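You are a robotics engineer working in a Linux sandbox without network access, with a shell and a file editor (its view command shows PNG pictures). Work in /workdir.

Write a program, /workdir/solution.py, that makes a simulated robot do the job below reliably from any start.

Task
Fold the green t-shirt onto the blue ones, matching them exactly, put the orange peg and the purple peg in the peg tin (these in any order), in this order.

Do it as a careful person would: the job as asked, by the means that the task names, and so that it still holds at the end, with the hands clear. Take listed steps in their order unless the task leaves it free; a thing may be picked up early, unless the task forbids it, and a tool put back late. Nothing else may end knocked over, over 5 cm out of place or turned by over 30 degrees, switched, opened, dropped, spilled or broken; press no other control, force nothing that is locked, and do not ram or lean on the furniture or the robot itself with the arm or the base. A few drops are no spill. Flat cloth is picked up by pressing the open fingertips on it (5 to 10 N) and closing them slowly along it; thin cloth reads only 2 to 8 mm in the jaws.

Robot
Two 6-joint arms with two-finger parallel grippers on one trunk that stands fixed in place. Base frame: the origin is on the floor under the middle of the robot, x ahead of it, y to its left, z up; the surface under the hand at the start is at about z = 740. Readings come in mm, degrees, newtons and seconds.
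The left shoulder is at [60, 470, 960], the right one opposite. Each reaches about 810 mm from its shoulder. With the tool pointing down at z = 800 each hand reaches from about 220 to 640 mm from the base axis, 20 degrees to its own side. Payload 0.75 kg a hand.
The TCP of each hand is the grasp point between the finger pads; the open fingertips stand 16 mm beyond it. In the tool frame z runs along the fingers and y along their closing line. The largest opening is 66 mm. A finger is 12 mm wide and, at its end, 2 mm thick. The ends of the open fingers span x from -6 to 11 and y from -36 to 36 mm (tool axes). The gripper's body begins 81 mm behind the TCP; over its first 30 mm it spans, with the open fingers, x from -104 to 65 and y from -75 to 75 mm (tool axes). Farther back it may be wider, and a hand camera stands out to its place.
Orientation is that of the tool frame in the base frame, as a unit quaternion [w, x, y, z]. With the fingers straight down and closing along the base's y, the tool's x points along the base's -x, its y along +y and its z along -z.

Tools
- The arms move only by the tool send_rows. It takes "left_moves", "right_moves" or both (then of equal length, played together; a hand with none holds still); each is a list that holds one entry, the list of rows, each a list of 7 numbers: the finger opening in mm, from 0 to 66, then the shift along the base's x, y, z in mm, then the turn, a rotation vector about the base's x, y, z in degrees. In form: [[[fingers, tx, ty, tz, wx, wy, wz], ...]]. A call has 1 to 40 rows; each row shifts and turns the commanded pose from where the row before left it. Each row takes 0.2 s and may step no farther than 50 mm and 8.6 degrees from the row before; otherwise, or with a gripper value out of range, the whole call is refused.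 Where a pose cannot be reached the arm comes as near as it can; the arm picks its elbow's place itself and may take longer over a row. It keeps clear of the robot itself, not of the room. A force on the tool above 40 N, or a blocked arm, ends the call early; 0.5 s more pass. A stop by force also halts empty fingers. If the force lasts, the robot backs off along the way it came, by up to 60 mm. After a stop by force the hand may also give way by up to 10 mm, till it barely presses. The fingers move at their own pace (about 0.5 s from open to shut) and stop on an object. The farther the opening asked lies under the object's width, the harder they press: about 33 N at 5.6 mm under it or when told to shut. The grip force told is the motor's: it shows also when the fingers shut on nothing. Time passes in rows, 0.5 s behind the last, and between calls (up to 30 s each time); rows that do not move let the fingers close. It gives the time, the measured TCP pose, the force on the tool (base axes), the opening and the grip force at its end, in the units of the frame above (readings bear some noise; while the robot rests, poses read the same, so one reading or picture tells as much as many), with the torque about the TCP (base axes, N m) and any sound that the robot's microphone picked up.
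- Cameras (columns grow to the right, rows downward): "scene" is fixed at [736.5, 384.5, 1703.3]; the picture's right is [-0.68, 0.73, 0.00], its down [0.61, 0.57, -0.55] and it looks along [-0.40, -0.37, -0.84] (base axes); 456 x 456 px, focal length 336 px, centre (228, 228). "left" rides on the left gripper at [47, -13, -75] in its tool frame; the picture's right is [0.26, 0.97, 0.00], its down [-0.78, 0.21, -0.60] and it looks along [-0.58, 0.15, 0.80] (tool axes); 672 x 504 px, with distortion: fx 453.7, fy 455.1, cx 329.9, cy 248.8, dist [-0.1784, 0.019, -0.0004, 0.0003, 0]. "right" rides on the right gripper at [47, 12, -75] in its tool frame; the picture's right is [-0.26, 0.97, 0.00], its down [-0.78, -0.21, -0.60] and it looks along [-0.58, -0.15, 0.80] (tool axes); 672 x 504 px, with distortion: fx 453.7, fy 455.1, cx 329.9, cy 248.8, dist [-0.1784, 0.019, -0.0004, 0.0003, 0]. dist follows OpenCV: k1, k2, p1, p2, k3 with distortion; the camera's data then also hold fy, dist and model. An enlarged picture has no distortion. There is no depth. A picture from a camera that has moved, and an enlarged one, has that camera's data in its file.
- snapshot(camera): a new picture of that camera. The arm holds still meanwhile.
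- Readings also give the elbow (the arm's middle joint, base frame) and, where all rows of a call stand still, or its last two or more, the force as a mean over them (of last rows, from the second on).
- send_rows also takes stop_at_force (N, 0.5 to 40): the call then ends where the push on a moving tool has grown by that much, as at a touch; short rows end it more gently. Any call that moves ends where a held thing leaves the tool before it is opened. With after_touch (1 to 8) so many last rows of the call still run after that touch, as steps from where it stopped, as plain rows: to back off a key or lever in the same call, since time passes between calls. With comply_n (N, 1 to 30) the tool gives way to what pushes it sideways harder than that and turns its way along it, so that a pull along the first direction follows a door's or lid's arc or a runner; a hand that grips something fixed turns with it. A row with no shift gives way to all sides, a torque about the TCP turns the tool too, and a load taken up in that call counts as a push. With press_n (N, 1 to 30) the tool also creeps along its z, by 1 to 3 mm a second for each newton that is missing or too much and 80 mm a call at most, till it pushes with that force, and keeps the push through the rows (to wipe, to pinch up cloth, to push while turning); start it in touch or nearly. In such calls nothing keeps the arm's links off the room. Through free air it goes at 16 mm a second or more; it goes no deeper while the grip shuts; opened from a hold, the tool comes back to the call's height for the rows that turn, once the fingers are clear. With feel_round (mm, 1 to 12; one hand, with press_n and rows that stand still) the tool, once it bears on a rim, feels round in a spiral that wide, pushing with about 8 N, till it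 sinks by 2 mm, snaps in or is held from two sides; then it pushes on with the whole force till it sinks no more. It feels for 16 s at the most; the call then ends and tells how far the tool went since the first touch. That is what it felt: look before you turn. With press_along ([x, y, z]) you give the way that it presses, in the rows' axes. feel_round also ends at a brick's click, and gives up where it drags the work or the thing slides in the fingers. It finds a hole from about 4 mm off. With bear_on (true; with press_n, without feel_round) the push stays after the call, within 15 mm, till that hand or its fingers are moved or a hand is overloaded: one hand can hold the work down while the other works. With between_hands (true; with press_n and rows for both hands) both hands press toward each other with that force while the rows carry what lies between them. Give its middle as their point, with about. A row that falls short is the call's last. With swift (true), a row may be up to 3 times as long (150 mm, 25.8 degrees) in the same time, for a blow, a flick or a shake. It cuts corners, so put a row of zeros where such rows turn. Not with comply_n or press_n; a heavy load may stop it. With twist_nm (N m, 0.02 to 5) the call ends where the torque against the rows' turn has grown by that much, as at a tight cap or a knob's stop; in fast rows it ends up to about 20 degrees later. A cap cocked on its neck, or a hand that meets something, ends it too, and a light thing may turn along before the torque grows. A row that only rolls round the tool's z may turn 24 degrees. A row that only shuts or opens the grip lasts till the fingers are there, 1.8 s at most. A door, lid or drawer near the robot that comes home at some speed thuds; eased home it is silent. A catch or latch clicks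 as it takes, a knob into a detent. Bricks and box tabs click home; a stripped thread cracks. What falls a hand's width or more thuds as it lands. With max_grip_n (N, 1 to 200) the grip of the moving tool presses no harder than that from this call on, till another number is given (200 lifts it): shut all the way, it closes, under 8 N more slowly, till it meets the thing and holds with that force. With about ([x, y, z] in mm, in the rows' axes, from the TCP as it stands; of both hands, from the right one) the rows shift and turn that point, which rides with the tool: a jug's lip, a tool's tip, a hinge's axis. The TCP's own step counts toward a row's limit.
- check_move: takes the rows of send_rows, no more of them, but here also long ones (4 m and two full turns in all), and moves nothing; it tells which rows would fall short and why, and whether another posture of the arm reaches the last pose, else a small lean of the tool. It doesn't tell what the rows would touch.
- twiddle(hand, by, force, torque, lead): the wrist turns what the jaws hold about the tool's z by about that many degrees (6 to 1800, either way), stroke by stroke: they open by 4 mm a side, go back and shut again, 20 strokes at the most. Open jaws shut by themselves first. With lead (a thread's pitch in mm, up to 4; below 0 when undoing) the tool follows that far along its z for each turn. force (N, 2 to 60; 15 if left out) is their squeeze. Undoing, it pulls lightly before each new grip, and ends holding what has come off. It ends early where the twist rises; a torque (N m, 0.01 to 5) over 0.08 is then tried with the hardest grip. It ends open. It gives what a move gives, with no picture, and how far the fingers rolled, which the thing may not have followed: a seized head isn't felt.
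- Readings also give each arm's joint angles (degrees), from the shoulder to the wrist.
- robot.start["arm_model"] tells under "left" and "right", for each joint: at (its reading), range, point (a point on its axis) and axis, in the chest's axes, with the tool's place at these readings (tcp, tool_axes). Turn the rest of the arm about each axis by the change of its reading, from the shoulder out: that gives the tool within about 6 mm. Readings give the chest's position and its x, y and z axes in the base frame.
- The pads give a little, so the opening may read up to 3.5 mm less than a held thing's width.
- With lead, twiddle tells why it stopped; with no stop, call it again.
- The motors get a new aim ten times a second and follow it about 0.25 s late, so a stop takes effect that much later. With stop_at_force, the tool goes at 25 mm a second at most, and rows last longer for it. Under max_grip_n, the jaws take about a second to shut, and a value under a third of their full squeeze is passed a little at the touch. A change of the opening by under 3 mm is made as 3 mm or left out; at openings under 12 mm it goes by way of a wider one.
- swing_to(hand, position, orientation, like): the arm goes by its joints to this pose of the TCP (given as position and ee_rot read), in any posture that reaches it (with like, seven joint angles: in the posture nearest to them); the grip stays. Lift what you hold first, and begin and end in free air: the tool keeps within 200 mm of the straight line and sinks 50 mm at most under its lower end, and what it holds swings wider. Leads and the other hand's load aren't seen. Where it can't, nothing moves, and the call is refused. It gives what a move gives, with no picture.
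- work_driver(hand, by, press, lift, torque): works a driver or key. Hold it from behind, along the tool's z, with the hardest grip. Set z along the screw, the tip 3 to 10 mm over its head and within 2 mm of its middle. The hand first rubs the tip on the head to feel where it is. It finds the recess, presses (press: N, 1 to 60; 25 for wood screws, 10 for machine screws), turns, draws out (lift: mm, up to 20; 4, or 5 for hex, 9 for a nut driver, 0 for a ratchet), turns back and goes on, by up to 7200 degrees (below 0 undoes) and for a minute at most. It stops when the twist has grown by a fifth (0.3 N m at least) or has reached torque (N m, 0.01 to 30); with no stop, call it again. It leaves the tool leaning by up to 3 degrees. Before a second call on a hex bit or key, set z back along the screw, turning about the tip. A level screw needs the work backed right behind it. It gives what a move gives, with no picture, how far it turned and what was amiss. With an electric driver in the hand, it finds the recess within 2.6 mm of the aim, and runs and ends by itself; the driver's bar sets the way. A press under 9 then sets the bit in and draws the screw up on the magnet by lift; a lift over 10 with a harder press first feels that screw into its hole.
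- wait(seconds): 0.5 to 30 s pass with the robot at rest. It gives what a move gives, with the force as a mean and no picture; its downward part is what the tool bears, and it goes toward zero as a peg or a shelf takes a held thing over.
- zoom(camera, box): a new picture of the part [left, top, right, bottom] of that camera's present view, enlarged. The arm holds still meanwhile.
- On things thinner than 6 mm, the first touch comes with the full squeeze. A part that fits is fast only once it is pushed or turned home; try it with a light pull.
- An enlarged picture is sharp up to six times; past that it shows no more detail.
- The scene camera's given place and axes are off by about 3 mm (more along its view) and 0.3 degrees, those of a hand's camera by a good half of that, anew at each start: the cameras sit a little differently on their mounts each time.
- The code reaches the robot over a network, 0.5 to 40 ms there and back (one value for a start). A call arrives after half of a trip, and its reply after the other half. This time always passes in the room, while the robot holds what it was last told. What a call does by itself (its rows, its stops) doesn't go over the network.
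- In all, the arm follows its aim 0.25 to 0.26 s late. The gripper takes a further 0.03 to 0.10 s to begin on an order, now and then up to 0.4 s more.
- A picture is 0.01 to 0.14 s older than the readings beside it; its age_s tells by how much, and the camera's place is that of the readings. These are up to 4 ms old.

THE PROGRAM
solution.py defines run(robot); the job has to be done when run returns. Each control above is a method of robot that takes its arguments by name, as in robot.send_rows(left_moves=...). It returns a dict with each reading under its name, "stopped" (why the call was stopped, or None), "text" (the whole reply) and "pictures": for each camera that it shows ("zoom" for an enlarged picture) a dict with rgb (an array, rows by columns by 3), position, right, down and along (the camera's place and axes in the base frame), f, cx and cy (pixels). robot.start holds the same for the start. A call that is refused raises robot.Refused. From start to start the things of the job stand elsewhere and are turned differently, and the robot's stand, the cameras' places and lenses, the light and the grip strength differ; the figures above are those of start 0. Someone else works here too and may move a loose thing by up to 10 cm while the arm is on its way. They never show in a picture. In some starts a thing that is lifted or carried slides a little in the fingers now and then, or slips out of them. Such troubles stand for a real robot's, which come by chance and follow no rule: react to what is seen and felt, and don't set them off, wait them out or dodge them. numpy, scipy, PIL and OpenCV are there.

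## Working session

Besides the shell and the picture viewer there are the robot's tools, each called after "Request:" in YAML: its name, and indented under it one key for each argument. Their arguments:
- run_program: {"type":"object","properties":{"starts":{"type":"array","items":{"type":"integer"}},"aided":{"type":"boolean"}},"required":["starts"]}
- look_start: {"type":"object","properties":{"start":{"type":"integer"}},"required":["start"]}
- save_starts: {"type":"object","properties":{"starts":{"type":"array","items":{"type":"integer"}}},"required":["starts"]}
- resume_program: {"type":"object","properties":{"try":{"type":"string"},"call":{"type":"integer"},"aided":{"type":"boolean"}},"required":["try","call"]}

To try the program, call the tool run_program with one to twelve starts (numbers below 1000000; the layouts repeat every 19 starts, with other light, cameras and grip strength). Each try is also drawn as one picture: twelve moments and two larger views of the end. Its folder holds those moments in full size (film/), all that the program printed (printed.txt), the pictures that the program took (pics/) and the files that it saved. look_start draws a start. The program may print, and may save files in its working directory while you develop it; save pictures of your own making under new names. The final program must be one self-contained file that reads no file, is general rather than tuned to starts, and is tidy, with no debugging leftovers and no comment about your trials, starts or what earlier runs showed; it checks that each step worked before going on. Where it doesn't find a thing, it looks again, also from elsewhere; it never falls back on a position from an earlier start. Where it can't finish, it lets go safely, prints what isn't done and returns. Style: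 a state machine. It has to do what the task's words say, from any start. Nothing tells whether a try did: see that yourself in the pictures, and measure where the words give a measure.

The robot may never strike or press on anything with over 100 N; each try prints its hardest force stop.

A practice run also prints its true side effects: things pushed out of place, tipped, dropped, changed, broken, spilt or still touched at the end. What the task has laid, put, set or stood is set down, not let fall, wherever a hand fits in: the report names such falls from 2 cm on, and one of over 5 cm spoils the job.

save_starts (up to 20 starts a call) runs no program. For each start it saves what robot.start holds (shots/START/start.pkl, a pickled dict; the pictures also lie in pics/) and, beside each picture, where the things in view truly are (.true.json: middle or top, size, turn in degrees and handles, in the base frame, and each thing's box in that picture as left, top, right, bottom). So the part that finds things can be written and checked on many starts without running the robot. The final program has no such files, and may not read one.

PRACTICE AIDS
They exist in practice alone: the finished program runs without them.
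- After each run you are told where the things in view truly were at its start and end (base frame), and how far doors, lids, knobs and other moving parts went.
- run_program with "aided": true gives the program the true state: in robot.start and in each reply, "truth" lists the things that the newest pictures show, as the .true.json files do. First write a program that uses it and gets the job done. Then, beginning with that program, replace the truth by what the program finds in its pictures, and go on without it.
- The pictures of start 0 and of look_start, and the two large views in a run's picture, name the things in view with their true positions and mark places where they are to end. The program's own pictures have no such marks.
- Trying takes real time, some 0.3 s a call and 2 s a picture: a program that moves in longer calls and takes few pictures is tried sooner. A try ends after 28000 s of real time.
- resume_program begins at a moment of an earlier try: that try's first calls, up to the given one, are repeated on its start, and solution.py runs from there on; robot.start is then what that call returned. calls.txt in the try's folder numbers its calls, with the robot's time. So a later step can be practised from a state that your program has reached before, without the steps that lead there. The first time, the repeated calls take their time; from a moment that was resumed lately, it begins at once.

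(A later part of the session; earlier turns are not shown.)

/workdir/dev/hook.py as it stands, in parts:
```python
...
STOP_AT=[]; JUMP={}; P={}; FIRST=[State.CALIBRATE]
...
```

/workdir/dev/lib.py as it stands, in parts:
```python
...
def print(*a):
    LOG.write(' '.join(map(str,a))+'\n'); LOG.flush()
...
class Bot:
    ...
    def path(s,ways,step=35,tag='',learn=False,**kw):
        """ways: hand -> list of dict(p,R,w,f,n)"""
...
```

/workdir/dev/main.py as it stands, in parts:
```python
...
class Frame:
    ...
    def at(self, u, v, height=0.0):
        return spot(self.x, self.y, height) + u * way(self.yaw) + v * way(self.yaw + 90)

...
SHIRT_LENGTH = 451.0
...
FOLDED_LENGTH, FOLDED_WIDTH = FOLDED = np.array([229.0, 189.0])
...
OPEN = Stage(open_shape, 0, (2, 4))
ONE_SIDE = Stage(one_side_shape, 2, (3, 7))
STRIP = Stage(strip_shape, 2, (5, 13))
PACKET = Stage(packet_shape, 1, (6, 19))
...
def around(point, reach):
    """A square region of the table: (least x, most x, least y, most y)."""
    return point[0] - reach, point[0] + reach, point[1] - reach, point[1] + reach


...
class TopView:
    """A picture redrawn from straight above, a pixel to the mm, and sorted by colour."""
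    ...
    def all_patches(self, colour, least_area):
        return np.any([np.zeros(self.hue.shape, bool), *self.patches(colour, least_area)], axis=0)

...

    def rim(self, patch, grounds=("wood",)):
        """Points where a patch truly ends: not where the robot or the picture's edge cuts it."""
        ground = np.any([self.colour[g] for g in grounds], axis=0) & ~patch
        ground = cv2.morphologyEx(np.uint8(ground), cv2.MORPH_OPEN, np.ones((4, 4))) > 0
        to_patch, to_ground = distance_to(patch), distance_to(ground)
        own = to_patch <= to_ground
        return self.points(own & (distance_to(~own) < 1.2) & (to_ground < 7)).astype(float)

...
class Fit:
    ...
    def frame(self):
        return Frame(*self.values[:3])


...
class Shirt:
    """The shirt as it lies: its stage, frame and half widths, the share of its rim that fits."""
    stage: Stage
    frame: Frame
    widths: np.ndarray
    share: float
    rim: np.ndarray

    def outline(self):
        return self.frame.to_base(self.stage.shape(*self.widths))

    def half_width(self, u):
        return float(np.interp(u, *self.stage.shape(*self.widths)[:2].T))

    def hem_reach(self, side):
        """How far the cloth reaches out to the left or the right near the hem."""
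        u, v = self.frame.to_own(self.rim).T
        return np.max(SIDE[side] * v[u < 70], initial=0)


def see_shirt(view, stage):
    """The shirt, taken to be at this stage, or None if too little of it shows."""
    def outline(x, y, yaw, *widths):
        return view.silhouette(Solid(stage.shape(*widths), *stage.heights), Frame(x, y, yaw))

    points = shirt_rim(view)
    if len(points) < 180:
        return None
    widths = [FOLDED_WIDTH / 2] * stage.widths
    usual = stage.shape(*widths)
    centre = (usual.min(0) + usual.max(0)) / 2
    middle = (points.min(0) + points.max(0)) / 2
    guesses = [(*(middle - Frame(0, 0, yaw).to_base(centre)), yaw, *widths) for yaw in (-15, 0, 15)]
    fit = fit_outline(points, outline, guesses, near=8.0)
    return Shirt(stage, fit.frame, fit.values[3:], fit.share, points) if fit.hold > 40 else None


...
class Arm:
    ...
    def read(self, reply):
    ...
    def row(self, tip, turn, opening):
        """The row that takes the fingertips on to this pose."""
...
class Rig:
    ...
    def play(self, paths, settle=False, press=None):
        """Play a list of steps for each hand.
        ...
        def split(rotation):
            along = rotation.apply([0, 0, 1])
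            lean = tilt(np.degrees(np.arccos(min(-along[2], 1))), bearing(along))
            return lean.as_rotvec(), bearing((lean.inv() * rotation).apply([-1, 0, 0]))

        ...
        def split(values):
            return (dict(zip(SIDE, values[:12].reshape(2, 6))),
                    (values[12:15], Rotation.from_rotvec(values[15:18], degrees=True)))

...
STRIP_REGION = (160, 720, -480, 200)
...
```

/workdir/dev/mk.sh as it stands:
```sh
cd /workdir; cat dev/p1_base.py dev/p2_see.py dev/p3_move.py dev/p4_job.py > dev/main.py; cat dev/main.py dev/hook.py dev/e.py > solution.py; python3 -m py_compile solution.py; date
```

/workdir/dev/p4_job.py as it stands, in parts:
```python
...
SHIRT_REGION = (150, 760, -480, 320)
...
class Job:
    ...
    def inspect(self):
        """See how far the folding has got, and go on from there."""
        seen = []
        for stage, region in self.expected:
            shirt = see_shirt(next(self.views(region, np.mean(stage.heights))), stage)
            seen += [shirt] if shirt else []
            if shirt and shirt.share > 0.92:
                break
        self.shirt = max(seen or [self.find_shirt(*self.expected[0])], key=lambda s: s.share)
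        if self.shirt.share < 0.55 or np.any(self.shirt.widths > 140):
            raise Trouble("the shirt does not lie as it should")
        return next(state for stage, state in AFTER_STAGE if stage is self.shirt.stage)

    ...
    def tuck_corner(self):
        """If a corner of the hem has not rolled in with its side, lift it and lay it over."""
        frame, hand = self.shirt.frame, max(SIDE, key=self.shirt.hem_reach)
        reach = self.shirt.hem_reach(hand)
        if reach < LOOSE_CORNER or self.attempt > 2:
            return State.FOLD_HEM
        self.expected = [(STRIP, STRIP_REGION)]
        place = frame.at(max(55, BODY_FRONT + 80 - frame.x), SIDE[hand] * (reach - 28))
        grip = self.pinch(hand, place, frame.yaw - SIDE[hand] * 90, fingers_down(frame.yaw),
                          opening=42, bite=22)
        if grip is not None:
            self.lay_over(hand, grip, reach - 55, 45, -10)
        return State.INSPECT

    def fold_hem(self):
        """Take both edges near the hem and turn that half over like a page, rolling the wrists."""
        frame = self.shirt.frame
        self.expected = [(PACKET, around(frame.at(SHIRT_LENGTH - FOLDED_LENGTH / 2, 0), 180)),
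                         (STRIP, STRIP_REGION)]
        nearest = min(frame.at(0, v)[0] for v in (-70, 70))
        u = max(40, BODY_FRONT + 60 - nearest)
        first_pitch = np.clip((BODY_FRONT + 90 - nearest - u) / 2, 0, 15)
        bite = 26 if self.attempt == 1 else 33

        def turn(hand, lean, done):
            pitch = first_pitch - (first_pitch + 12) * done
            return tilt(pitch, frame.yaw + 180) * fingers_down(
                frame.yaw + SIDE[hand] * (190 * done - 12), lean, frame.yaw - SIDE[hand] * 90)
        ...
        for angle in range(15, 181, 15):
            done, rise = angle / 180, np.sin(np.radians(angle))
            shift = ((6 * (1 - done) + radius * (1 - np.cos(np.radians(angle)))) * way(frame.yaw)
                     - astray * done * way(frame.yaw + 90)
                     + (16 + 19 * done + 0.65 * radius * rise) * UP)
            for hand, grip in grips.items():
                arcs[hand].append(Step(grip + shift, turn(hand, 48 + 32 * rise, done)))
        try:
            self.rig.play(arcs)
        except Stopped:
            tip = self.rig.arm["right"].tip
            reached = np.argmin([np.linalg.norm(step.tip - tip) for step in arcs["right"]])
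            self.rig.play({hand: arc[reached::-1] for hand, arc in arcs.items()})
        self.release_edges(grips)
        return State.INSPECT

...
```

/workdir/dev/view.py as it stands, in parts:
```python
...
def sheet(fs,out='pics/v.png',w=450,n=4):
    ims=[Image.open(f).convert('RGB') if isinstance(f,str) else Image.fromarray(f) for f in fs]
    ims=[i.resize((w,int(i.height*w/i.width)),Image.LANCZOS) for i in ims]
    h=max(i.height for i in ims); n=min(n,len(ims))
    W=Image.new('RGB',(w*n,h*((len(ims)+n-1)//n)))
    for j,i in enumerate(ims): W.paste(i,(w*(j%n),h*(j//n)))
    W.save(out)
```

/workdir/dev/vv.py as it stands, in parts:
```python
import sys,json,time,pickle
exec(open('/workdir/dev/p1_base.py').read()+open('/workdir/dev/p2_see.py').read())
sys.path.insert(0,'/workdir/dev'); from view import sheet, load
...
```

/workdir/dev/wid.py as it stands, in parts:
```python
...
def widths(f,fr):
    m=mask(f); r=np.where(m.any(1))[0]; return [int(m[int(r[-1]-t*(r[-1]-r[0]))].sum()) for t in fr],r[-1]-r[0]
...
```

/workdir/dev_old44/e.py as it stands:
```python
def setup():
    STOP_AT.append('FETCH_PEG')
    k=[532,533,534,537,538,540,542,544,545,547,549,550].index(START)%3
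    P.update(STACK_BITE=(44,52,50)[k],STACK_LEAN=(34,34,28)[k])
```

View /workdir/pics/v.png

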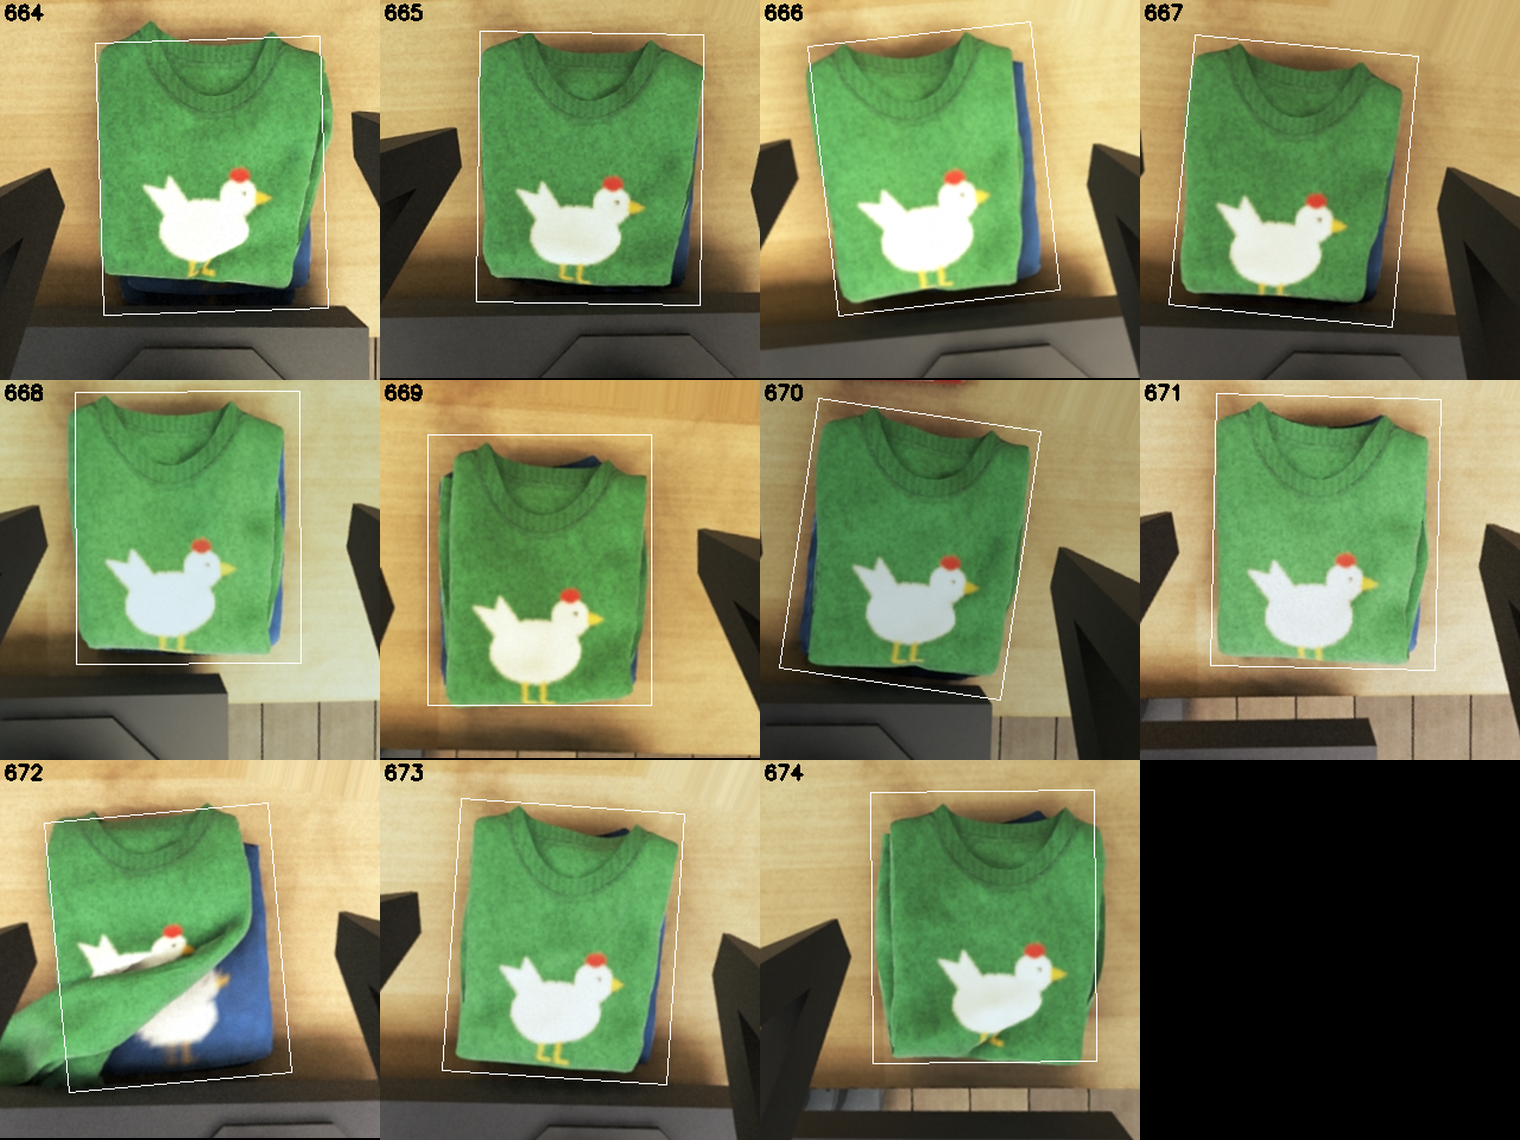

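```bash
cd /workdir; cat dev/hook.py; echo ------; cat dev/e.py; echo ------; cat dev/recal.py; echo -----; cat dev/rs.py; sed -n '/^def run/,$p' solution.py; cat runs/055_start672/pics/068_zoom.json | head -30 | tr -d '\n '; nproc
```

```text
# ======== dev hooks
import os, re, pickle, glob, time, traceback, json
from PIL import Image
np.set_printoptions(precision=0, suppress=True, linewidth=200)
START=int(re.search(r'start(\d+)',os.getcwd()).group(1)); VAR=START//19
LOG=open('log.txt','w'); CLOCK=[0.]; TRUTH={}; NV=[0]; JOB=[None]
def log(*a): LOG.write(f'{CLOCK[0]:6.1f} '+' '.join(map(str,a))+'\n'); LOG.flush()
print=log
class Spy:
    def __init__(s,robot): s.r=robot; s.start=robot.start; s.Refused=robot.Refused; s.n=0; s.take(s.start)
    def take(s,r):
        CLOCK[0]=r.get('clock',CLOCK[0]); s.last=r; seen={}
        for o in r.get('truth') or []:
            if o['name'] not in seen or o.get('centre',[0,0,0])[2]>seen[o['name']].get('centre',[0,0,0])[2]: seen[o['name']]=o
        TRUTH.update(seen); return r
    def __getattr__(s,k):
        f=getattr(s.r,k)
        def g(**kw): s.n+=1; return s.take(f(**kw))
        return g
def wrapf(obj,name,after):
    f=getattr(obj,name) if not isinstance(obj,dict) else obj[name]
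    def g(*a,**k):
        r=f(*a,**k); after(r,*a,**k); return r
    if isinstance(obj,dict): obj[name]=g
    else: setattr(obj,name,g)
import sys
def caller():
    f=sys._getframe(2); out=[]
    while f and len(out)<2:
        if f.f_code.co_name not in ('g','steer','move','play','_play','_move','<lambda>','views','find','<dictcomp>','follow'): out.append(f.f_code.co_name)
        f=f.f_back
    return '<'.join(out)
_play0=Rig.play
def _play(s,paths,**k):
    why=''
    try: _play0(s,paths,**k)
    except Stopped as e: why='STOP '+str(e)[:150]; raise
    finally:
        for h in paths:
            a=s.arm[h]; log(f"  {caller()} {h[0]} tip={a.tip} e={a.tip-a.aim} Fz={a.push:.0f} w={a.width}{' press' if k.get('press') else ''}",why)
    if PEEK and sys._getframe(2).f_code.co_name in PEEK:
        s.robot.zoom(camera='scene',box=[0,100,200,300]); o=TRUTH.get('green t-shirt',{}); log('PEEK',o.get('centre'),tshirt(),tblue())
PEEK=[]; SPLIT=[]
_move0=Rig.move
def _move(s,hand,*steps,**k):
    if SPLIT and sys._getframe(1).f_code.co_name=='stack' and len(steps)>5:
        for st in steps:
            _move0(s,hand,st,**k); p=JOB[0].pile
            px=project(s.scene,p.at(0,60,60)); im=s.robot.zoom(camera='scene',box=[int(px[0]-65),int(px[1]-65),int(px[0]+65),int(px[1]+65)])['pictures']['zoom']['rgb']
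            NV[0]+=1; Image.fromarray(im).save(f'top_{NV[0]:02d}_flip.png'); log('PEEK',tshirt(),tblue())
    else: _move0(s,hand,*steps,**k)
Rig.move=_move
Rig.play=_play
def save(v,name,polys=(),pts=None):
    im=v.rgb.copy()
    for Q in polys: cv2.polylines(im,[np.int32((Q-v.corner)[:,::-1])],True,(255,255,255),1)
    if pts is not None and len(pts): q=np.int32(pts-v.corner); im[q[:,0],q[:,1]]=(255,0,255)
    NV[0]+=1; Image.fromarray(im[::-1,::-1]).save(f'top_{NV[0]:02d}_{name}.png')
def fr(f): return 'None' if f is None else f'({f.x:.0f},{f.y:.0f},{f.yaw:.1f})'
def tshirt():
    o=TRUTH.get('green t-shirt')
    return '' if not o else f"| true c {o['centre'][:2]} hem {o['own_corners'][0]} {o['own_corners'][1]} neck {o['neck']} top {o['top_z']}".replace('.0','')
def tblue():
    o=TRUTH.get('folded blue t-shirt')
    return '' if not o else f"blue {o['centre'][:2]} {o['yaw']}".replace('.0','')
def _solid(r,v,c,solid,yaws=None):
    o=TRUTH.get({'blue':'folded blue t-shirt','red':'peg tin'}.get(c,c+' peg'),{})
    log('SEE',c,'hand' if v.eye[2]<1300 else 'scene',fr(r),'| true',o.get('centre'),o.get('yaw'))
    if c=='blue' and v.eye[2]<1300: pickle.dump(v.__dict__,open('pileview.pkl','wb'))
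    if r is None or v.eye[2]<1300 or c=='blue': save(v,c,[v.silhouette(solid,r)] if r else [])
def _shirt(r,v,stage):
    name=stage.shape.__name__[:-6]
    if r is None: log('SEE',name,None); save(v,name); return
    log('SEE',name,fr(r.frame),r.widths,f'share {r.share:.2f}','reach %.0f %.0f'%(r.hem_reach('left'),r.hem_reach('right')) if stage is STRIP else '',tshirt()); save(v,name,[r.outline()])
def _over(r,v,p):
    end=sys._getframe(2).f_code.co_name=='check_stack'; name='end' if end else 'extent'
    log('SEE',name,'' if r is None else f'{r.ravel()} size {r[1]-r[0]}','frame',fr(p),tshirt(),tblue())
    if end: json.dump(dict(truth=TRUTH,pile=(p.x,p.y,p.yaw)),open('end.json','w'))
    pt=v.patches('green',1500)
    if pt: np.save(name+'.npy',v.points(pt[0]))
    save(v,name,[p.to_base(np.array([(114.5,94.5),(114.5,-94.5),(-114.5,-94.5),(-114.5,94.5)]))])
def _again(r,v,t):
    o=TRUTH.get('peg tin',{}); log('SEE tin again',fr(r),'prior',fr(t),'| true',o.get('centre'),o.get('yaw')); save(v,'tin',[v.silhouette(TIN,r or t)],v.rim(v.all_patches('red',120)))
def _shift(r,v,outline): log('SEE shift',r); save(v,'shift',[outline+(r[:2] if r is not None else 0)],shirt_rim(v))
def _edge(r,v,edge,inward): log('SEE edge',r); save(v,'shift',[Frame(*(edge+(0 if r is None else r))[:2],inward).to_base([(0,-40),(0,40)])],shirt_rim(v))
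def _pa(r,v,p): log('SEE pile again',fr(r),'prior',fr(p),tblue()); pickle.dump((v.__dict__,enc(p),TRUTH),open(f'endview{NV[0]}.pkl','wb'))
G=globals(); wrapf(G,'see_held_side',lambda r,v,p:log('SEE creases',r.creases,'edge %.0f'%r.edge,'SEE showing',r.showing)); wrapf(G,'see_pile_again',_pa); wrapf(G,'see_edge',_edge); wrapf(G,'see_solid',_solid); wrapf(G,'see_shirt',_shirt); wrapf(G,'see_shift',_shift); wrapf(G,'see_extent',_over); wrapf(G,'see_tin_again',_again)
wrapf(Job,'next_stroke',lambda r,j,sh:log('STROKE','none' if r is None else ('P' if r[2] else 'L')+'(%.0f,%.0f)'%tuple(r[1]),'fold %.0f want %.0f'%(j.extent[0,0],j.fold_on_pile())))
wrapf(G,'see_in_tin',lambda r,v,t,c:log('IN TIN',c,r,TRUTH.get(c+' peg',{}).get('centre')))
wrapf(Rig,'calibrate',lambda r,s,si,f:log('CAL',r,[len(x[-1]) for x in si],*[np.array2string(a,precision=1) for a in (s.arm['left'].offsets,s.arm['right'].offsets,s.scene_error[0],s.scene_error[1].as_rotvec(degrees=True)*10)]))
STAGES=[OPEN,ONE_SIDE,STRIP,PACKET]
def enc(v):
    if isinstance(v,Frame): return dict(F=(v.x,v.y,v.yaw))
    if isinstance(v,Stage): return dict(G=[x is v for x in STAGES].index(True))
    if isinstance(v,Shirt): return dict(S=enc([v.stage,v.frame,v.widths,v.share]))
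    return type(v)(enc(x) for x in v) if isinstance(v,(list,tuple)) else v
def dec(v):
    if isinstance(v,dict): return Frame(*v['F']) if 'F' in v else STAGES[v['G']] if 'G' in v else Shirt(*dec(v['S']),np.zeros((1,2)))
    return type(v)(dec(x) for x in v) if isinstance(v,(list,tuple)) else v
def mark(job,state):
    d=dict(clock=CLOCK[0],state=state.name,scene=job.rig.scene,serr=job.rig.scene_error,arms={h:dict(a.__dict__) for h,a in job.rig.arm.items()},
           job={k:enc(v) for k,v in job.__dict__.items() if k not in('rig','visits')})
    try:
        if state.name not in('INSPECT','CLEAR_PEGS','CENTRE_SHIRT','CALIBRATE'): pickle.dump(d,open(f'mark_{job.rig.robot.n}.pkl','wb'))
    except Exception as e: log('no mark',e)
    log('STATE',state.name,'call',job.rig.robot.n)
for _s in State:
    if hasattr(Job,_s.name.lower()):
        def _mk(st,f):
            def g(s):
                if st.name in STOP_AT: raise Trouble('dev stop')
                mark(s,st); r=f(s); return JUMP.get(st.name,r)
            return g
        setattr(Job,_s.name.lower(),_mk(_s,getattr(Job,_s.name.lower())))
STOP_AT=[]; JUMP={}; P={}; FIRST=[State.CALIBRATE]
def run(robot):
    spy=Spy(robot)
    try:
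        setup(); G.update(P); log({k:v for k,v in P.items() if np.isscalar(v)})
        if spy.start['clock']>0.5:
            d=min((pickle.load(open(f,'rb')) for f in glob.glob(f'/workdir/runs/{RESUME[0]}_start{START}/mark_*.pkl')),key=lambda d:abs(d['clock']-spy.start['clock']))
            job=Job.__new__(Job); job.rig=Rig.__new__(Rig); job.rig.robot=spy; job.rig.scene=d['scene']; job.rig.scene_error=d['serr']; job.rig.arm={}
            for h,a in d['arms'].items(): job.rig.arm[h]=Arm.__new__(Arm); job.rig.arm[h].__dict__.update(a)
            for k,v in d['job'].items(): setattr(job,k,dec(v))
            job.visits=Counter(); FIRST[0]=State[P.get('FROM',d['state'])]; log('resumed',d['clock'],d['state'])
        else: job=Job(spy)
        JOB[0]=job; job.run(FIRST[0]); log('FINISHED')
    except Trouble as t:
        log('TROUBLE',t,job.undone())
        if 'dev stop' not in str(t): job.let_go()
    except Exception: log(traceback.format_exc()[-900:])
RESUME=['*']
------
def setup():
    pass
------
import sys,pickle,glob; sys.path.insert(0,'/workdir/dev')
from main import *
from view import load,sheet
np.set_printoptions(precision=1,suppress=True,linewidth=200)
def sightings(d,s):
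    class R: start=pickle.load(open(f'/workdir/shots/{s%19}/start.pkl','rb'))
    rig=Rig(R); S=[]; V=[]
    F=[f for f in sorted(glob.glob(d+'/pics/*.png')) if '/000_' not in f][:13]
    f0=see_shirt(TopView(load(F[0]),SHIRT_REGION,3),open_shape,(),(2,4)).frame
    for f in F[1:]:
        p=load(f); v=TopView(p,SHIRT_REGION,3); h=f.split('_')[-1][:-4]; V.append(v)
        if h=='zoom': S.append((None,None,v.eye,rays_to_rim(v,90))); continue
        a=rig.arm[h]; p0=R.start['pictures'][h]; ax=lambda p:Rotation.from_matrix(np.array([p['right'],p['down'],p['along']]).T)
        T=ax(p)*ax(p0).inv(); turn=T*a.turn; tip=p['position']+T.apply(a.tip-np.array(p0['position']))
        for side in (1,-1): cv2.fillConvexPoly(p['rgb'],cv2.convexHull(np.int32(project(p,tip+turn.apply((FINGER+(0,33,0))*(1,side,1)-FINGERTIPS)))),0)
        v=V[-1]=TopView(p,SHIRT_REGION,3)
        S.append((h,a.solve(tip,turn,a.joints),v.eye,rays_to_rim(v,60)))
    return rig,S,f0,V
if __name__=='__main__':
  import main; fs=[]
  for s in map(int,sys.argv[2:]):
    rig,S,f0,V=sightings(f'/workdir/runs/{sys.argv[1]}_start{s}',s)
    ls=least_squares; last=[]
    def spy(f,*a,**k): r=ls(f,*a,**k); last[:]=[r]; return r
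    main.least_squares=spy; ok=rig.calibrate(S,f0); main.least_squares=ls
    r=last[0].fun; i=0; o=[]
    for x in S: n=len(x[-1]); o.append(np.mean(np.abs(r[i:i+n])<4*np.arctan(1)/3)); i+=n
    print(s,ok,np.round(np.array(o)*100).astype(int),last[0].x,last[0].nfev)
    for k in np.argsort(o)[:3]:
        v=V[k]; im=v.rgb.copy(); q=np.int32(shirt_rim(v)-v.corner); 
        for a in (0,1): im[q[:,0]-a,q[:,1]-a]=(255,0,255)
        fs.append(im[::-1,::-1].copy())
  sheet(fs[:9],'/workdir/pics/v.png',w=420,n=3)
-----
import sys,glob,re,os; sys.path.insert(0,'/workdir/dev')
from view import *
fs=[]
for n in sys.argv[2:]:
    d=glob.glob(f'/workdir/runs/{n}_*')[0]; T=sorted(glob.glob(f'{d}/top_*.png')); fs+=T
    print(os.popen(f"grep -E 'SEE|NOTE (laid|grabbed)|END|STOP|Error' {d}/log.txt | cut -c1-170").read())
sheet(fs,'/workdir/pics/v.png',w=int(sys.argv[1]),n=len(T))
def run(robot):
    job = Job(robot)
    try:
        job.run()
    except (Trouble, robot.Refused) as trouble:
        print(f"Stopped because {trouble}.")
        with suppress(Trouble, robot.Refused):
            job.let_go()
    for step in job.undone():
        print(f"Not done: {step}.")
{"position":[616.6,634.7,1496.5],"right":[-0.8812,0.4727,0.0],"down":[0.3203,0.5972,-0.7354],"along":[-0.3476,-0.648,-0.6777],"f":936.4,"cx":453.4,"cy":52.7,"age_s":0.114}2
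```

```bash
cd /workdir && mkdir -p dev/old55 && cp dev/p?_*.py dev/old55/ && python3 - <<'EOF'
import re
p='/workdir/dev/p2_see.py'; s=open(p).read()
s=s.replace('''    """The shirt as it lies: its stage, frame and half widths, the share of its rim that fits."""
    stage: Stage
    frame: Frame
    widths: np.ndarray
    share: float
    rim: np.ndarray
''','''    """The shirt as it lies: its stage, its frame and its half widths."""
    stage: Stage
    frame: Frame
    widths: np.ndarray
    share: float    # of its rim that lies on the stage's outline
    overlap: float  # of the green that shows with the area within that outline
    rim: np.ndarray
''')
s=s.replace('''    return Shirt(stage, fit.frame, fit.values[3:], fit.share, points) if fit.hold > 40 else None
''','''    if fit.hold <= 40:
        return None
    green, within = view.all_patches("green", 1500), view.within(outline(*fit.values))
    overlap = (green & within).sum() / (green | (within & view.colour["wood"])).sum()
    return Shirt(stage, fit.frame, fit.values[3:], fit.share, overlap, points)
''')
s=s.replace('''    def rim(self, patch, grounds=("wood",)):''','''    def within(self, outline):
        corners = np.int32(outline - self.corner)[:, ::-1].copy()
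        return cv2.fillPoly(np.zeros(self.hue.shape, np.uint8), [corners], 1) > 0

    def rim(self, patch, grounds=("wood",)):''')
open(p,'w').write(s)
EOF
cat dev/p1_base.py dev/p2_see.py dev/p3_move.py dev/p4_job.py > dev/main.py
cat > dev/stage.py <<'EOF'
"""python3 dev/stage.py RUN : share/overlap of every stage on the scene looks that follow a pinch"""
import sys,glob,json
exec(open('/workdir/dev/main.py').read())
from PIL import Image
def load(f):
    d=json.load(open(f[:-3]+'json')); p={k:(np.array(v) if isinstance(v,list) else v) for k,v in d.items()}; p['rgb']=np.array(Image.open(f).convert('RGB')); return p
for d in sorted(glob.glob(f'/workdir/runs/{sys.argv[1]}_*')):
    F=sorted(glob.glob(d+'/pics/*.png'))[15:]; out=[]
    for a,b in zip(F,F[1:]):
        if 'zoom' in a or 'zoom' not in b: continue
        j=json.load(open(a[:-3]+'json'))
        if j['position'][2]>1000: break
        p=load(b); row=[]
        for st in (OPEN,ONE_SIDE,STRIP,PACKET):
            r=see_shirt(TopView(p,SHIRT_REGION,np.mean(st.heights)),st); row.append('  -  ' if r is None else '%2d/%2d'%(min(r.share*100,99),r.overlap*100))
        out.append(b.split('/')[-1][:3]+' '+' '.join(row))
    print(d[-3:],' | '.join(out),flush=True)
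EOF
(OMP_NUM_THREADS=1 timeout 280 python3 dev/stage.py 055 > /tmp/s55.txt 2>&1 & OMP_NUM_THREADS=1 timeout 280 python3 dev/stage.py 054 > /tmp/s54.txt 2>&1; wait); echo 'share/overlap for OPEN ONE_SIDE STRIP PACKET'; cat /tmp/s55.txt /tmp/s54.txt | cut -c1-220
```

```text
share/overlap for OPEN ONE_SIDE STRIP PACKET
663 058 64/68 96/91 70/84 47/14 | 071 41/44 81/84 78/83 44/ 3
664 049 99/98 77/95 70/89 56/10 | 072 99/98 77/94 58/91 43/45 | 104 46/70 99/96 73/88 58/11 | 116 47/45 78/84 99/92 26/ 3 | 139 69/28 65/49   -   99/94
665 058 37/69 99/96 57/88 57/10 | 071 38/42 72/80 99/87 55/24 | 095 70/26 65/52   -   99/89
666 057 69/70 98/96 54/88 50/10 | 070 45/41 76/83 99/95 47/33 | 093 21/23 78/58 76/56 98/95
667 058 67/69 97/93 73/87 46/14 | 071 43/40 75/81 96/92 59/31 | 094 68/27 61/38   -   97/88
668 050 99/98 79/95 62/92 53/33 | 081 36/68 99/98 76/87 49/10 | 094 30/43 77/82 99/93 40/ 3 | 117 65/26 66/56   -   99/93
669 059 67/67 97/94 55/86 55/11 | 071 26/40 74/81 94/92 42/ 5 | 095 66/25 81/62   -   97/93
670 048 99/98 79/94 58/91 55/12 | 080 72/71 99/95 72/88 49/11 | 093 42/41 78/81 98/90 46/ 3 | 116 73/25 79/59 74/54 99/94
671 048 99/98 83/94 62/90 57/18 | 071 99/98 83/94 65/90 56/18 | 102 42/69 99/96 76/86 55/10 | 114 34/37 76/81 99/91 28/ 3 | 136 40/27 75/58   -   98/88
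672 044 49/69 99/95 51/88 52/10 | 057 44/40 76/83 98/93 38/ 3 | 068 19/43 76/74 94/96 69/33
673 048 99/97 81/94 66/93 44/21 | 079 39/72 98/98 70/88 56/10 | 092 42/44 81/83 99/97 45/29 | 115 63/26 76/56 75/58 98/95
674 056 68/70 98/95 60/87 55/11 | 069 47/43 79/84 99/93 50/36 | 093 70/28 52/47 67/60 97/94
651 048 99/98 83/95 65/91 49/32 | 093 68/69 99/95 72/86 54/11 | 105 42/39 76/81 98/89 52/22 | 128 74/25 59/58   -   92/87
652 046 99/98 84/94 60/90 55/18 | 067 99/98 80/94 61/90 56/18 | 096 69/69 98/96 66/85 49/12 | 108 40/43 75/83 90/94 54/28 | 132 68/28 69/67 52/60 86/89
653 042 72/67 99/95 57/86 50/11 | 055 49/40 78/83 99/89 38/ 3 | 078 72/24 73/63 67/62 88/86
654 051 99/96 94/93 57/93 62/35 | 085 55/63 99/96 72/87 50/22 | 097 34/37 77/80 98/96 65/25 | 120 62/26 60/50 71/61 77/87 | 150   -   87/91   -   95/96
655 055 68/68 98/96 60/87 58/10 | 068 44/42 80/83 96/95 47/32 | 091 71/26 57/61   -   92/92
656 055 72/73 99/96 62/88 55/11 | 068 45/42 79/82 98/89 43/ 3 | 092 70/29 66/57   -   97/88
657 049 99/98 82/94 64/90 56/18 | 071 99/98 81/94 68/89 59/18 | 101 45/66 99/94 58/87 50/11 | 113 45/40 75/76 97/93 56/23 | 136 31/26 63/61   -   98/88
658 048 99/97 80/94 53/91 44/46 | 069 99/97 78/94 59/91 44/46 | 099 72/72 99/95 77/88 51/12 | 112 42/43 76/81 94/90 45/ 7 | 134 75/28 64/58   -   92/88 | 164 56/79 78/85   -   91/93
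659 049 99/97 84/93 62/89 53/15 | 069 99/96 85/93 63/89 52/15 | 100 71/66 98/94 57/85 54/11 | 112 46/42 75/82 93/89 47/19 | 135 68/27 72/61 54/63 90/91
660 050 99/98 84/93 58/90 50/35 | 084 42/71 99/96 72/87 51/16 | 096 47/45 79/83 99/87 62/28 | 119 70/27 52/57   -   93/85
661 048 99/98 80/94 65/90 56/18 | 080 68/70 99/96 70/86 48/11 | 092 30/43 79/81 98/89 57/24 | 115 73/25 74/60   -   93/86
662 048 99/98 87/93 68/89 56/18 | 079 38/68 98/96 69/86 54/11 | 092 40/40 77/83 96/93 56/26 | 115 28/25 75/60   -   96/91
```

```bash
cd /workdir && cat > /tmp/t.py <<'EOF'
import sys,glob,json
sys.path.insert(0,'/workdir/dev')
exec(open('/workdir/dev/main.py').read())
from PIL import Image
from view import sheet
np.set_printoptions(precision=0,suppress=True)
def load(f):
    d=json.load(open(f[:-3]+'json')); p={k:(np.array(v) if isinstance(v,list) else v) for k,v in d.items()}; p['rgb']=np.array(Image.open(f).convert('RGB')); return p
fs=[]
def go(f,st,reg,show=True):
    v=TopView(load('/workdir/runs/'+f+'_zoom.png'),reg,np.mean(st.heights)); r=see_shirt(v,st)
    print(f,st.shape.__name__,r and (np.array([r.frame.x,r.frame.y,r.frame.yaw]),r.widths,round(r.share,2),round(r.overlap,2),round(r.hem_reach('left')),round(r.hem_reach('right'))))
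    if show and r:
        im=v.rgb.copy(); cv2.polylines(im,[np.int32((r.outline()-v.corner)[:,::-1])],True,(255,255,255),2); q=np.int32(r.rim-v.corner); im[q[:,0],q[:,1]]=(255,0,255); fs.append(np.ascontiguousarray(im[::-1,::-1]))
go('055_start663/pics/071',STRIP,STRIP_REGION); go('055_start663/pics/072',ONE_SIDE,SHIRT_REGION)
go('055_start672/pics/068',PACKET,around((541,-8),180)); go('055_start672/pics/079',PACKET,around((310,-185),180))
for s,a,b,c in ((664,104,116,139),(665,58,71,95),(669,59,71,95),(674,56,69,93)):
    go(f'055_start{s}/pics/{a:03d}',ONE_SIDE,STRIP_REGION,0); go(f'055_start{s}/pics/{a:03d}',STRIP,STRIP_REGION,0); go(f'055_start{s}/pics/{b:03d}',STRIP,STRIP_REGION,0); go(f'055_start{s}/pics/{b:03d}',ONE_SIDE,STRIP_REGION,0);  go(f'055_start{s}/pics/{c:03d}',PACKET,around((541,-8),180),0)
sheet(fs,'/workdir/pics/v.png',w=460,n=4)
EOF
python3 /tmp/t.py
```

```text
055_start663/pics/071 strip_shape (array([225.,  25.,  -4.]), array([92., 93.]), 0.78, np.float64(0.84), 110, 85)
055_start663/pics/072 one_side_shape (array([221., -29., -20.]), array([  30., -112.]), 0.84, np.float64(0.84), 170, 31)
055_start672/pics/068 packet_shape (array([508.,  -7.,   1.]), array([55.]), 0.98, np.float64(0.58), 89, 90)
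055_start672/pics/079 packet_shape (array([ 301., -189.,   -3.]), array([59.]), 0.87, np.float64(0.67), 95, 95)
055_start664/pics/104 one_side_shape (array([212.,   3.,  -1.]), array([85., 96.]), 0.98, np.float64(0.97), 165, 93)
055_start664/pics/104 strip_shape (array([213.,  46.,  -2.]), array([127., 132.]), 0.8, np.float64(0.9), 125, 133)
055_start664/pics/116 strip_shape (array([213.,  -4.,   0.]), array([75., 96.]), 1.0, np.float64(0.93), 78, 80)
055_start664/pics/116 one_side_shape (array([219., -98.,   2.]), array([-17.,  22.]), 0.79, np.float64(0.84), 167, 0)
055_start664/pics/139 packet_shape (array([545.,  -5.,   0.]), array([93.]), 1.0, np.float64(0.94), 97, 97)
055_start665/pics/058 one_side_shape (array([206.,   0.,  -0.]), array([68., 94.]), 1.0, np.float64(0.97), 165, 71)
055_start665/pics/058 strip_shape (array([207.,  52.,  -2.]), array([115., 130.]), 0.83, np.float64(0.91), 117, 120)
055_start665/pics/071 strip_shape (array([205.,  10.,  -2.]), array([72., 98.]), 0.99, np.float64(0.88), 69, 76)
055_start665/pics/071 one_side_shape (array([213., -96.,   3.]), array([-31.,  37.]), 0.72, np.float64(0.81), 165, 0)
055_start665/pics/095 packet_shape (array([536.,  -6.,  -1.]), array([95.]), 1.0, np.float64(0.89), 97, 100)
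055_start669/pics/059 one_side_shape (array([220., -13.,  -1.]), array([68., 79.]), 0.96, np.float64(0.94), 164, 67)
055_start669/pics/059 strip_shape (array([226.,  33.,  -1.]), array([114., 119.]), 0.77, np.float64(0.88), 115, 115)
055_start669/pics/071 strip_shape (array([219.,  -7.,   0.]), array([69., 83.]), 0.95, np.float64(0.93), 73, 72)
055_start669/pics/071 one_side_shape (array([ 223., -100.,    1.]), array([-25.,  -5.]), 0.74, np.float64(0.81), 169, 0)
055_start669/pics/095 packet_shape (array([553.,  -1.,  -4.]), array([85.]), 0.98, np.float64(0.94), 90, 88)
055_start674/pics/056 one_side_shape (array([208., -18.,   1.]), array([73., 91.]), 0.98, np.float64(0.96), 165, 72)
055_start674/pics/056 strip_shape (array([210.,  24.,  -0.]), array([118., 128.]), 0.8, np.float64(0.88), 119, 116)
055_start674/pics/069 strip_shape (array([208., -16.,   1.]), array([75., 90.]), 1.0, np.float64(0.93), 79, 75)
055_start674/pics/069 one_side_shape (array([ 211., -103.,    2.]), array([-16.,   8.]), 0.79, np.float64(0.85), 169, 0)
055_start674/pics/093 packet_shape (array([541.,  -7.,  -1.]), array([93.]), 0.97, np.float64(0.94), 105, 100)
```

View /workdir/pics/v.png

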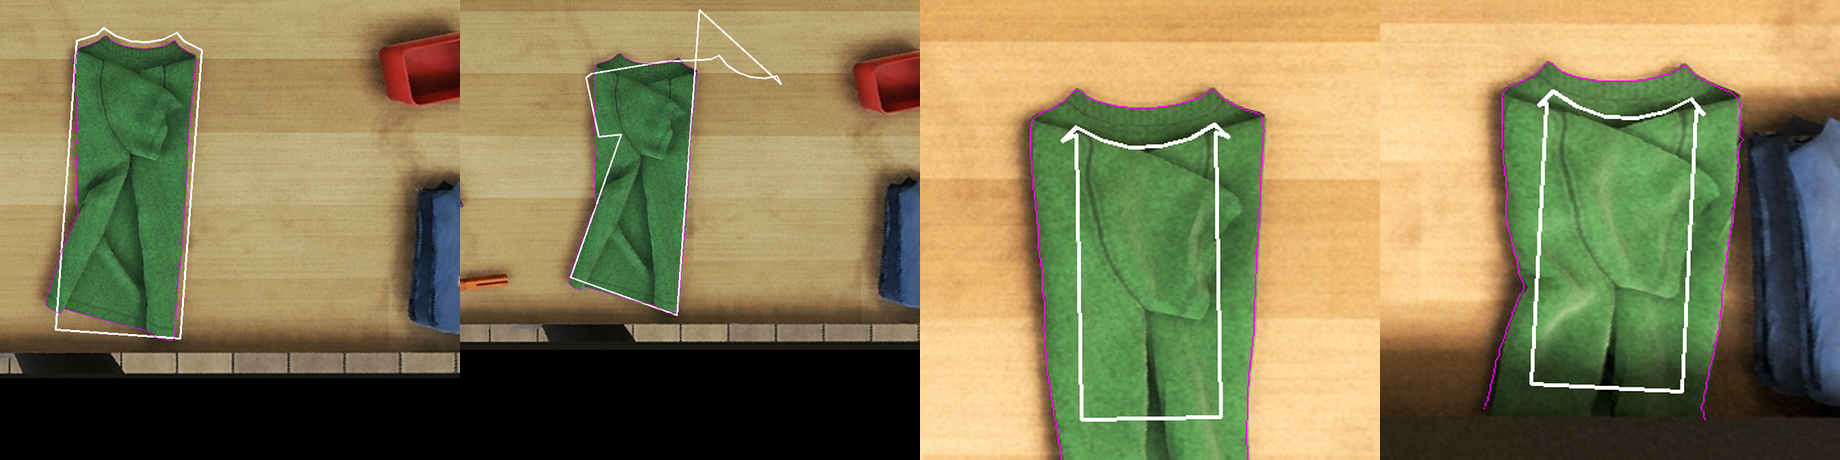

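```bash
cd /workdir && cp dev/old55/p2_see.py dev/p2_see.py && python3 - <<'EOF'
p='/workdir/dev/p2_see.py'; s=open(p).read()
a='''    return Shirt(stage, fit.frame, fit.values[3:], fit.share, points) if fit.hold > 40 else None
'''
assert a in s
s=s.replace(a,'''    widths = fit.values[3:]
    if fit.hold < 40 or np.any((widths < 45) | (widths > 140)):
        return None
    green, within = view.all_patches("green", 1500), view.within(outline(*fit.values))
    overlap = (green & within).sum() / (green | (within & view.colour["wood"])).sum()
    return Shirt(stage, fit.frame, widths, fit.share, points) if overlap > 0.72 else None
''')
s=s.replace('"""The shirt, taken to be at this stage, or None if too little of it shows."""','"""The shirt, taken to be at this stage. None if too little shows or it cannot be so."""')
s=s.replace('''    def rim(self, patch, grounds=("wood",)):''','''    def within(self, outline):
        corners = np.int32(outline - self.corner)[:, ::-1].copy()
        return cv2.fillPoly(np.zeros(self.hue.shape, np.uint8), [corners], 1) > 0

    def rim(self, patch, grounds=("wood",)):''')
open(p,'w').write(s)
p='/workdir/dev/p4_job.py'; s=open(p).read()
a='''        if self.shirt.share < 0.55 or np.any(self.shirt.widths > 140):
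'''
assert a in s
s=s.replace(a,'''        if self.shirt.share < 0.55:
''')
a='''        self.expected = [(PACKET, around(frame.at(SHIRT_LENGTH - FOLDED_LENGTH / 2, 0), 180)),
                         (STRIP, STRIP_REGION)]
'''
assert a in s
s=s.replace(a,'''        self.expected = [(STRIP, STRIP_REGION)]
''')
a='''        try:
            self.rig.play(arcs)
'''
assert a in s
s=s.replace(a,'''        self.expected.insert(0, (PACKET, around(frame.at(SHIRT_LENGTH - FOLDED_LENGTH / 2, 0), 180)))
'''+a)
open(p,'w').write(s)
EOF
cat > dev/e.py <<'EOF'
def setup():
    STOP_AT.append('FETCH_PEG')
EOF
sh dev/mk.sh; awk 'length>100' dev/main.py; python3 /tmp/t.py | cut -c1-150
```

```text
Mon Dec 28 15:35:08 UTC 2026
        self.expected.insert(0, (PACKET, around(frame.at(SHIRT_LENGTH - FOLDED_LENGTH / 2, 0), 180)))Traceback (most recent call last):
  File "/tmp/t.py", line 15, in <module>
    go('055_start663/pics/071',STRIP,STRIP_REGION); go('055_start663/pics/072',ONE_SIDE,SHIRT_REGION)
    ~~^^^^^^^^^^^^^^^^^^^^^^^^^^^^^^^^^^^^^^^^^^^^
  File "/tmp/t.py", line 12, in go
    print(f,st.shape.__name__,r and (np.array([r.frame.x,r.frame.y,r.frame.yaw]),r.widths,round(r.share,2),round(r.overlap,2),round(r.hem_reach('left')),round(r.hem_reach('right'))))
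                                                                                                                 ^^^^^^^^^
AttributeError: 'Shirt' object has no attribute 'overlap'
```

Request:
run_program:
  starts: [663,672]
  aided: true

```text
start 663: the program ran to its end; ended at 210 s after 113 calls; force stops 0; side effects: none; picture: runs/056_start663/film.png
truly, at the start (base frame, mm): green t-shirt middle [480.0, -72.0, 742.0], its own corners (two of the hem, then the upper outer ends) [[240.0, -226.0, 742.0], [258.0, 107.0, 742.0], [604.0, 173.0, 743.0], [582.0, -329.0, 743.0]], the middle of its top edge [683.0, -82.0, 742.0], 100% lying open; orange peg middle [267.0, 279.0, 748.0], turned 96.0 degrees; wash tin top [620.0, -440.0, 744.0], turned -79.0 degrees; purple peg middle [433.0, 344.0, 748.0], turned 36.0 degrees
truly, at the end (base frame, mm): green t-shirt middle [330.0, -507.0, 795.0], its own corners (two of the hem, then the upper outer ends) [[426.0, -444.0, 787.0], [406.0, -579.0, 787.0], [366.0, -457.0, 795.0], [365.0, -521.0, 794.0]], the middle of its top edge [437.0, -518.0, 787.0], 26% lying open; orange peg middle [267.0, 279.0, 748.0], turned 96.0 degrees; wash tin top [620.0, -440.0, 744.0], turned -79.0 degrees; purple peg middle [433.0, 344.0, 748.0], turned 36.0 degrees; folded blue t-shirt middle [342.0, -512.0, 771.0], turned -93.0 degrees; folded blue t-shirt middle [341.0, -511.0, 750.0], turned -96.0 degrees

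start 672: the program ran to its end; ended at 186 s after 101 calls; force stops 0; side effects: none; picture: runs/056_start672/film.png
truly, at the start (base frame, mm): green t-shirt middle [435.0, -7.0, 742.0], its own corners (two of the hem, then the upper outer ends) [[203.0, -172.0, 742.0], [205.0, 161.0, 742.0], [551.0, 244.0, 743.0], [549.0, -260.0, 743.0]], the middle of its top edge [638.0, -8.0, 742.0], 100% lying open; orange peg middle [250.0, 306.0, 748.0], turned -179.0 degrees; wash tin top [619.0, -385.0, 744.0], turned -119.0 degrees; purple peg middle [396.0, 241.0, 748.0], turned -29.0 degrees; folded blue t-shirt middle [299.0, -388.0, 771.0], turned -86.0 degrees; folded blue t-shirt middle [300.0, -382.0, 750.0], turned -89.0 degrees
truly, at the end (base frame, mm): green t-shirt middle [302.0, -383.0, 795.0], its own corners (two of the hem, then the upper outer ends) [[399.0, -325.0, 788.0], [393.0, -437.0, 789.0], [345.0, -331.0, 797.0], [333.0, -397.0, 790.0]], the middle of its top edge [404.0, -385.0, 788.0], 26% lying open; orange peg middle [250.0, 306.0, 748.0], turned -179.0 degrees; wash tin top [619.0, -385.0, 744.0], turned -119.0 degrees; purple peg middle [396.0, 241.0, 748.0], turned -29.0 degrees; folded blue t-shirt middle [299.0, -388.0, 771.0], turned -86.0 degrees; folded blue t-shirt middle [300.0, -382.0, 750.0], turned -89.0 degrees
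```

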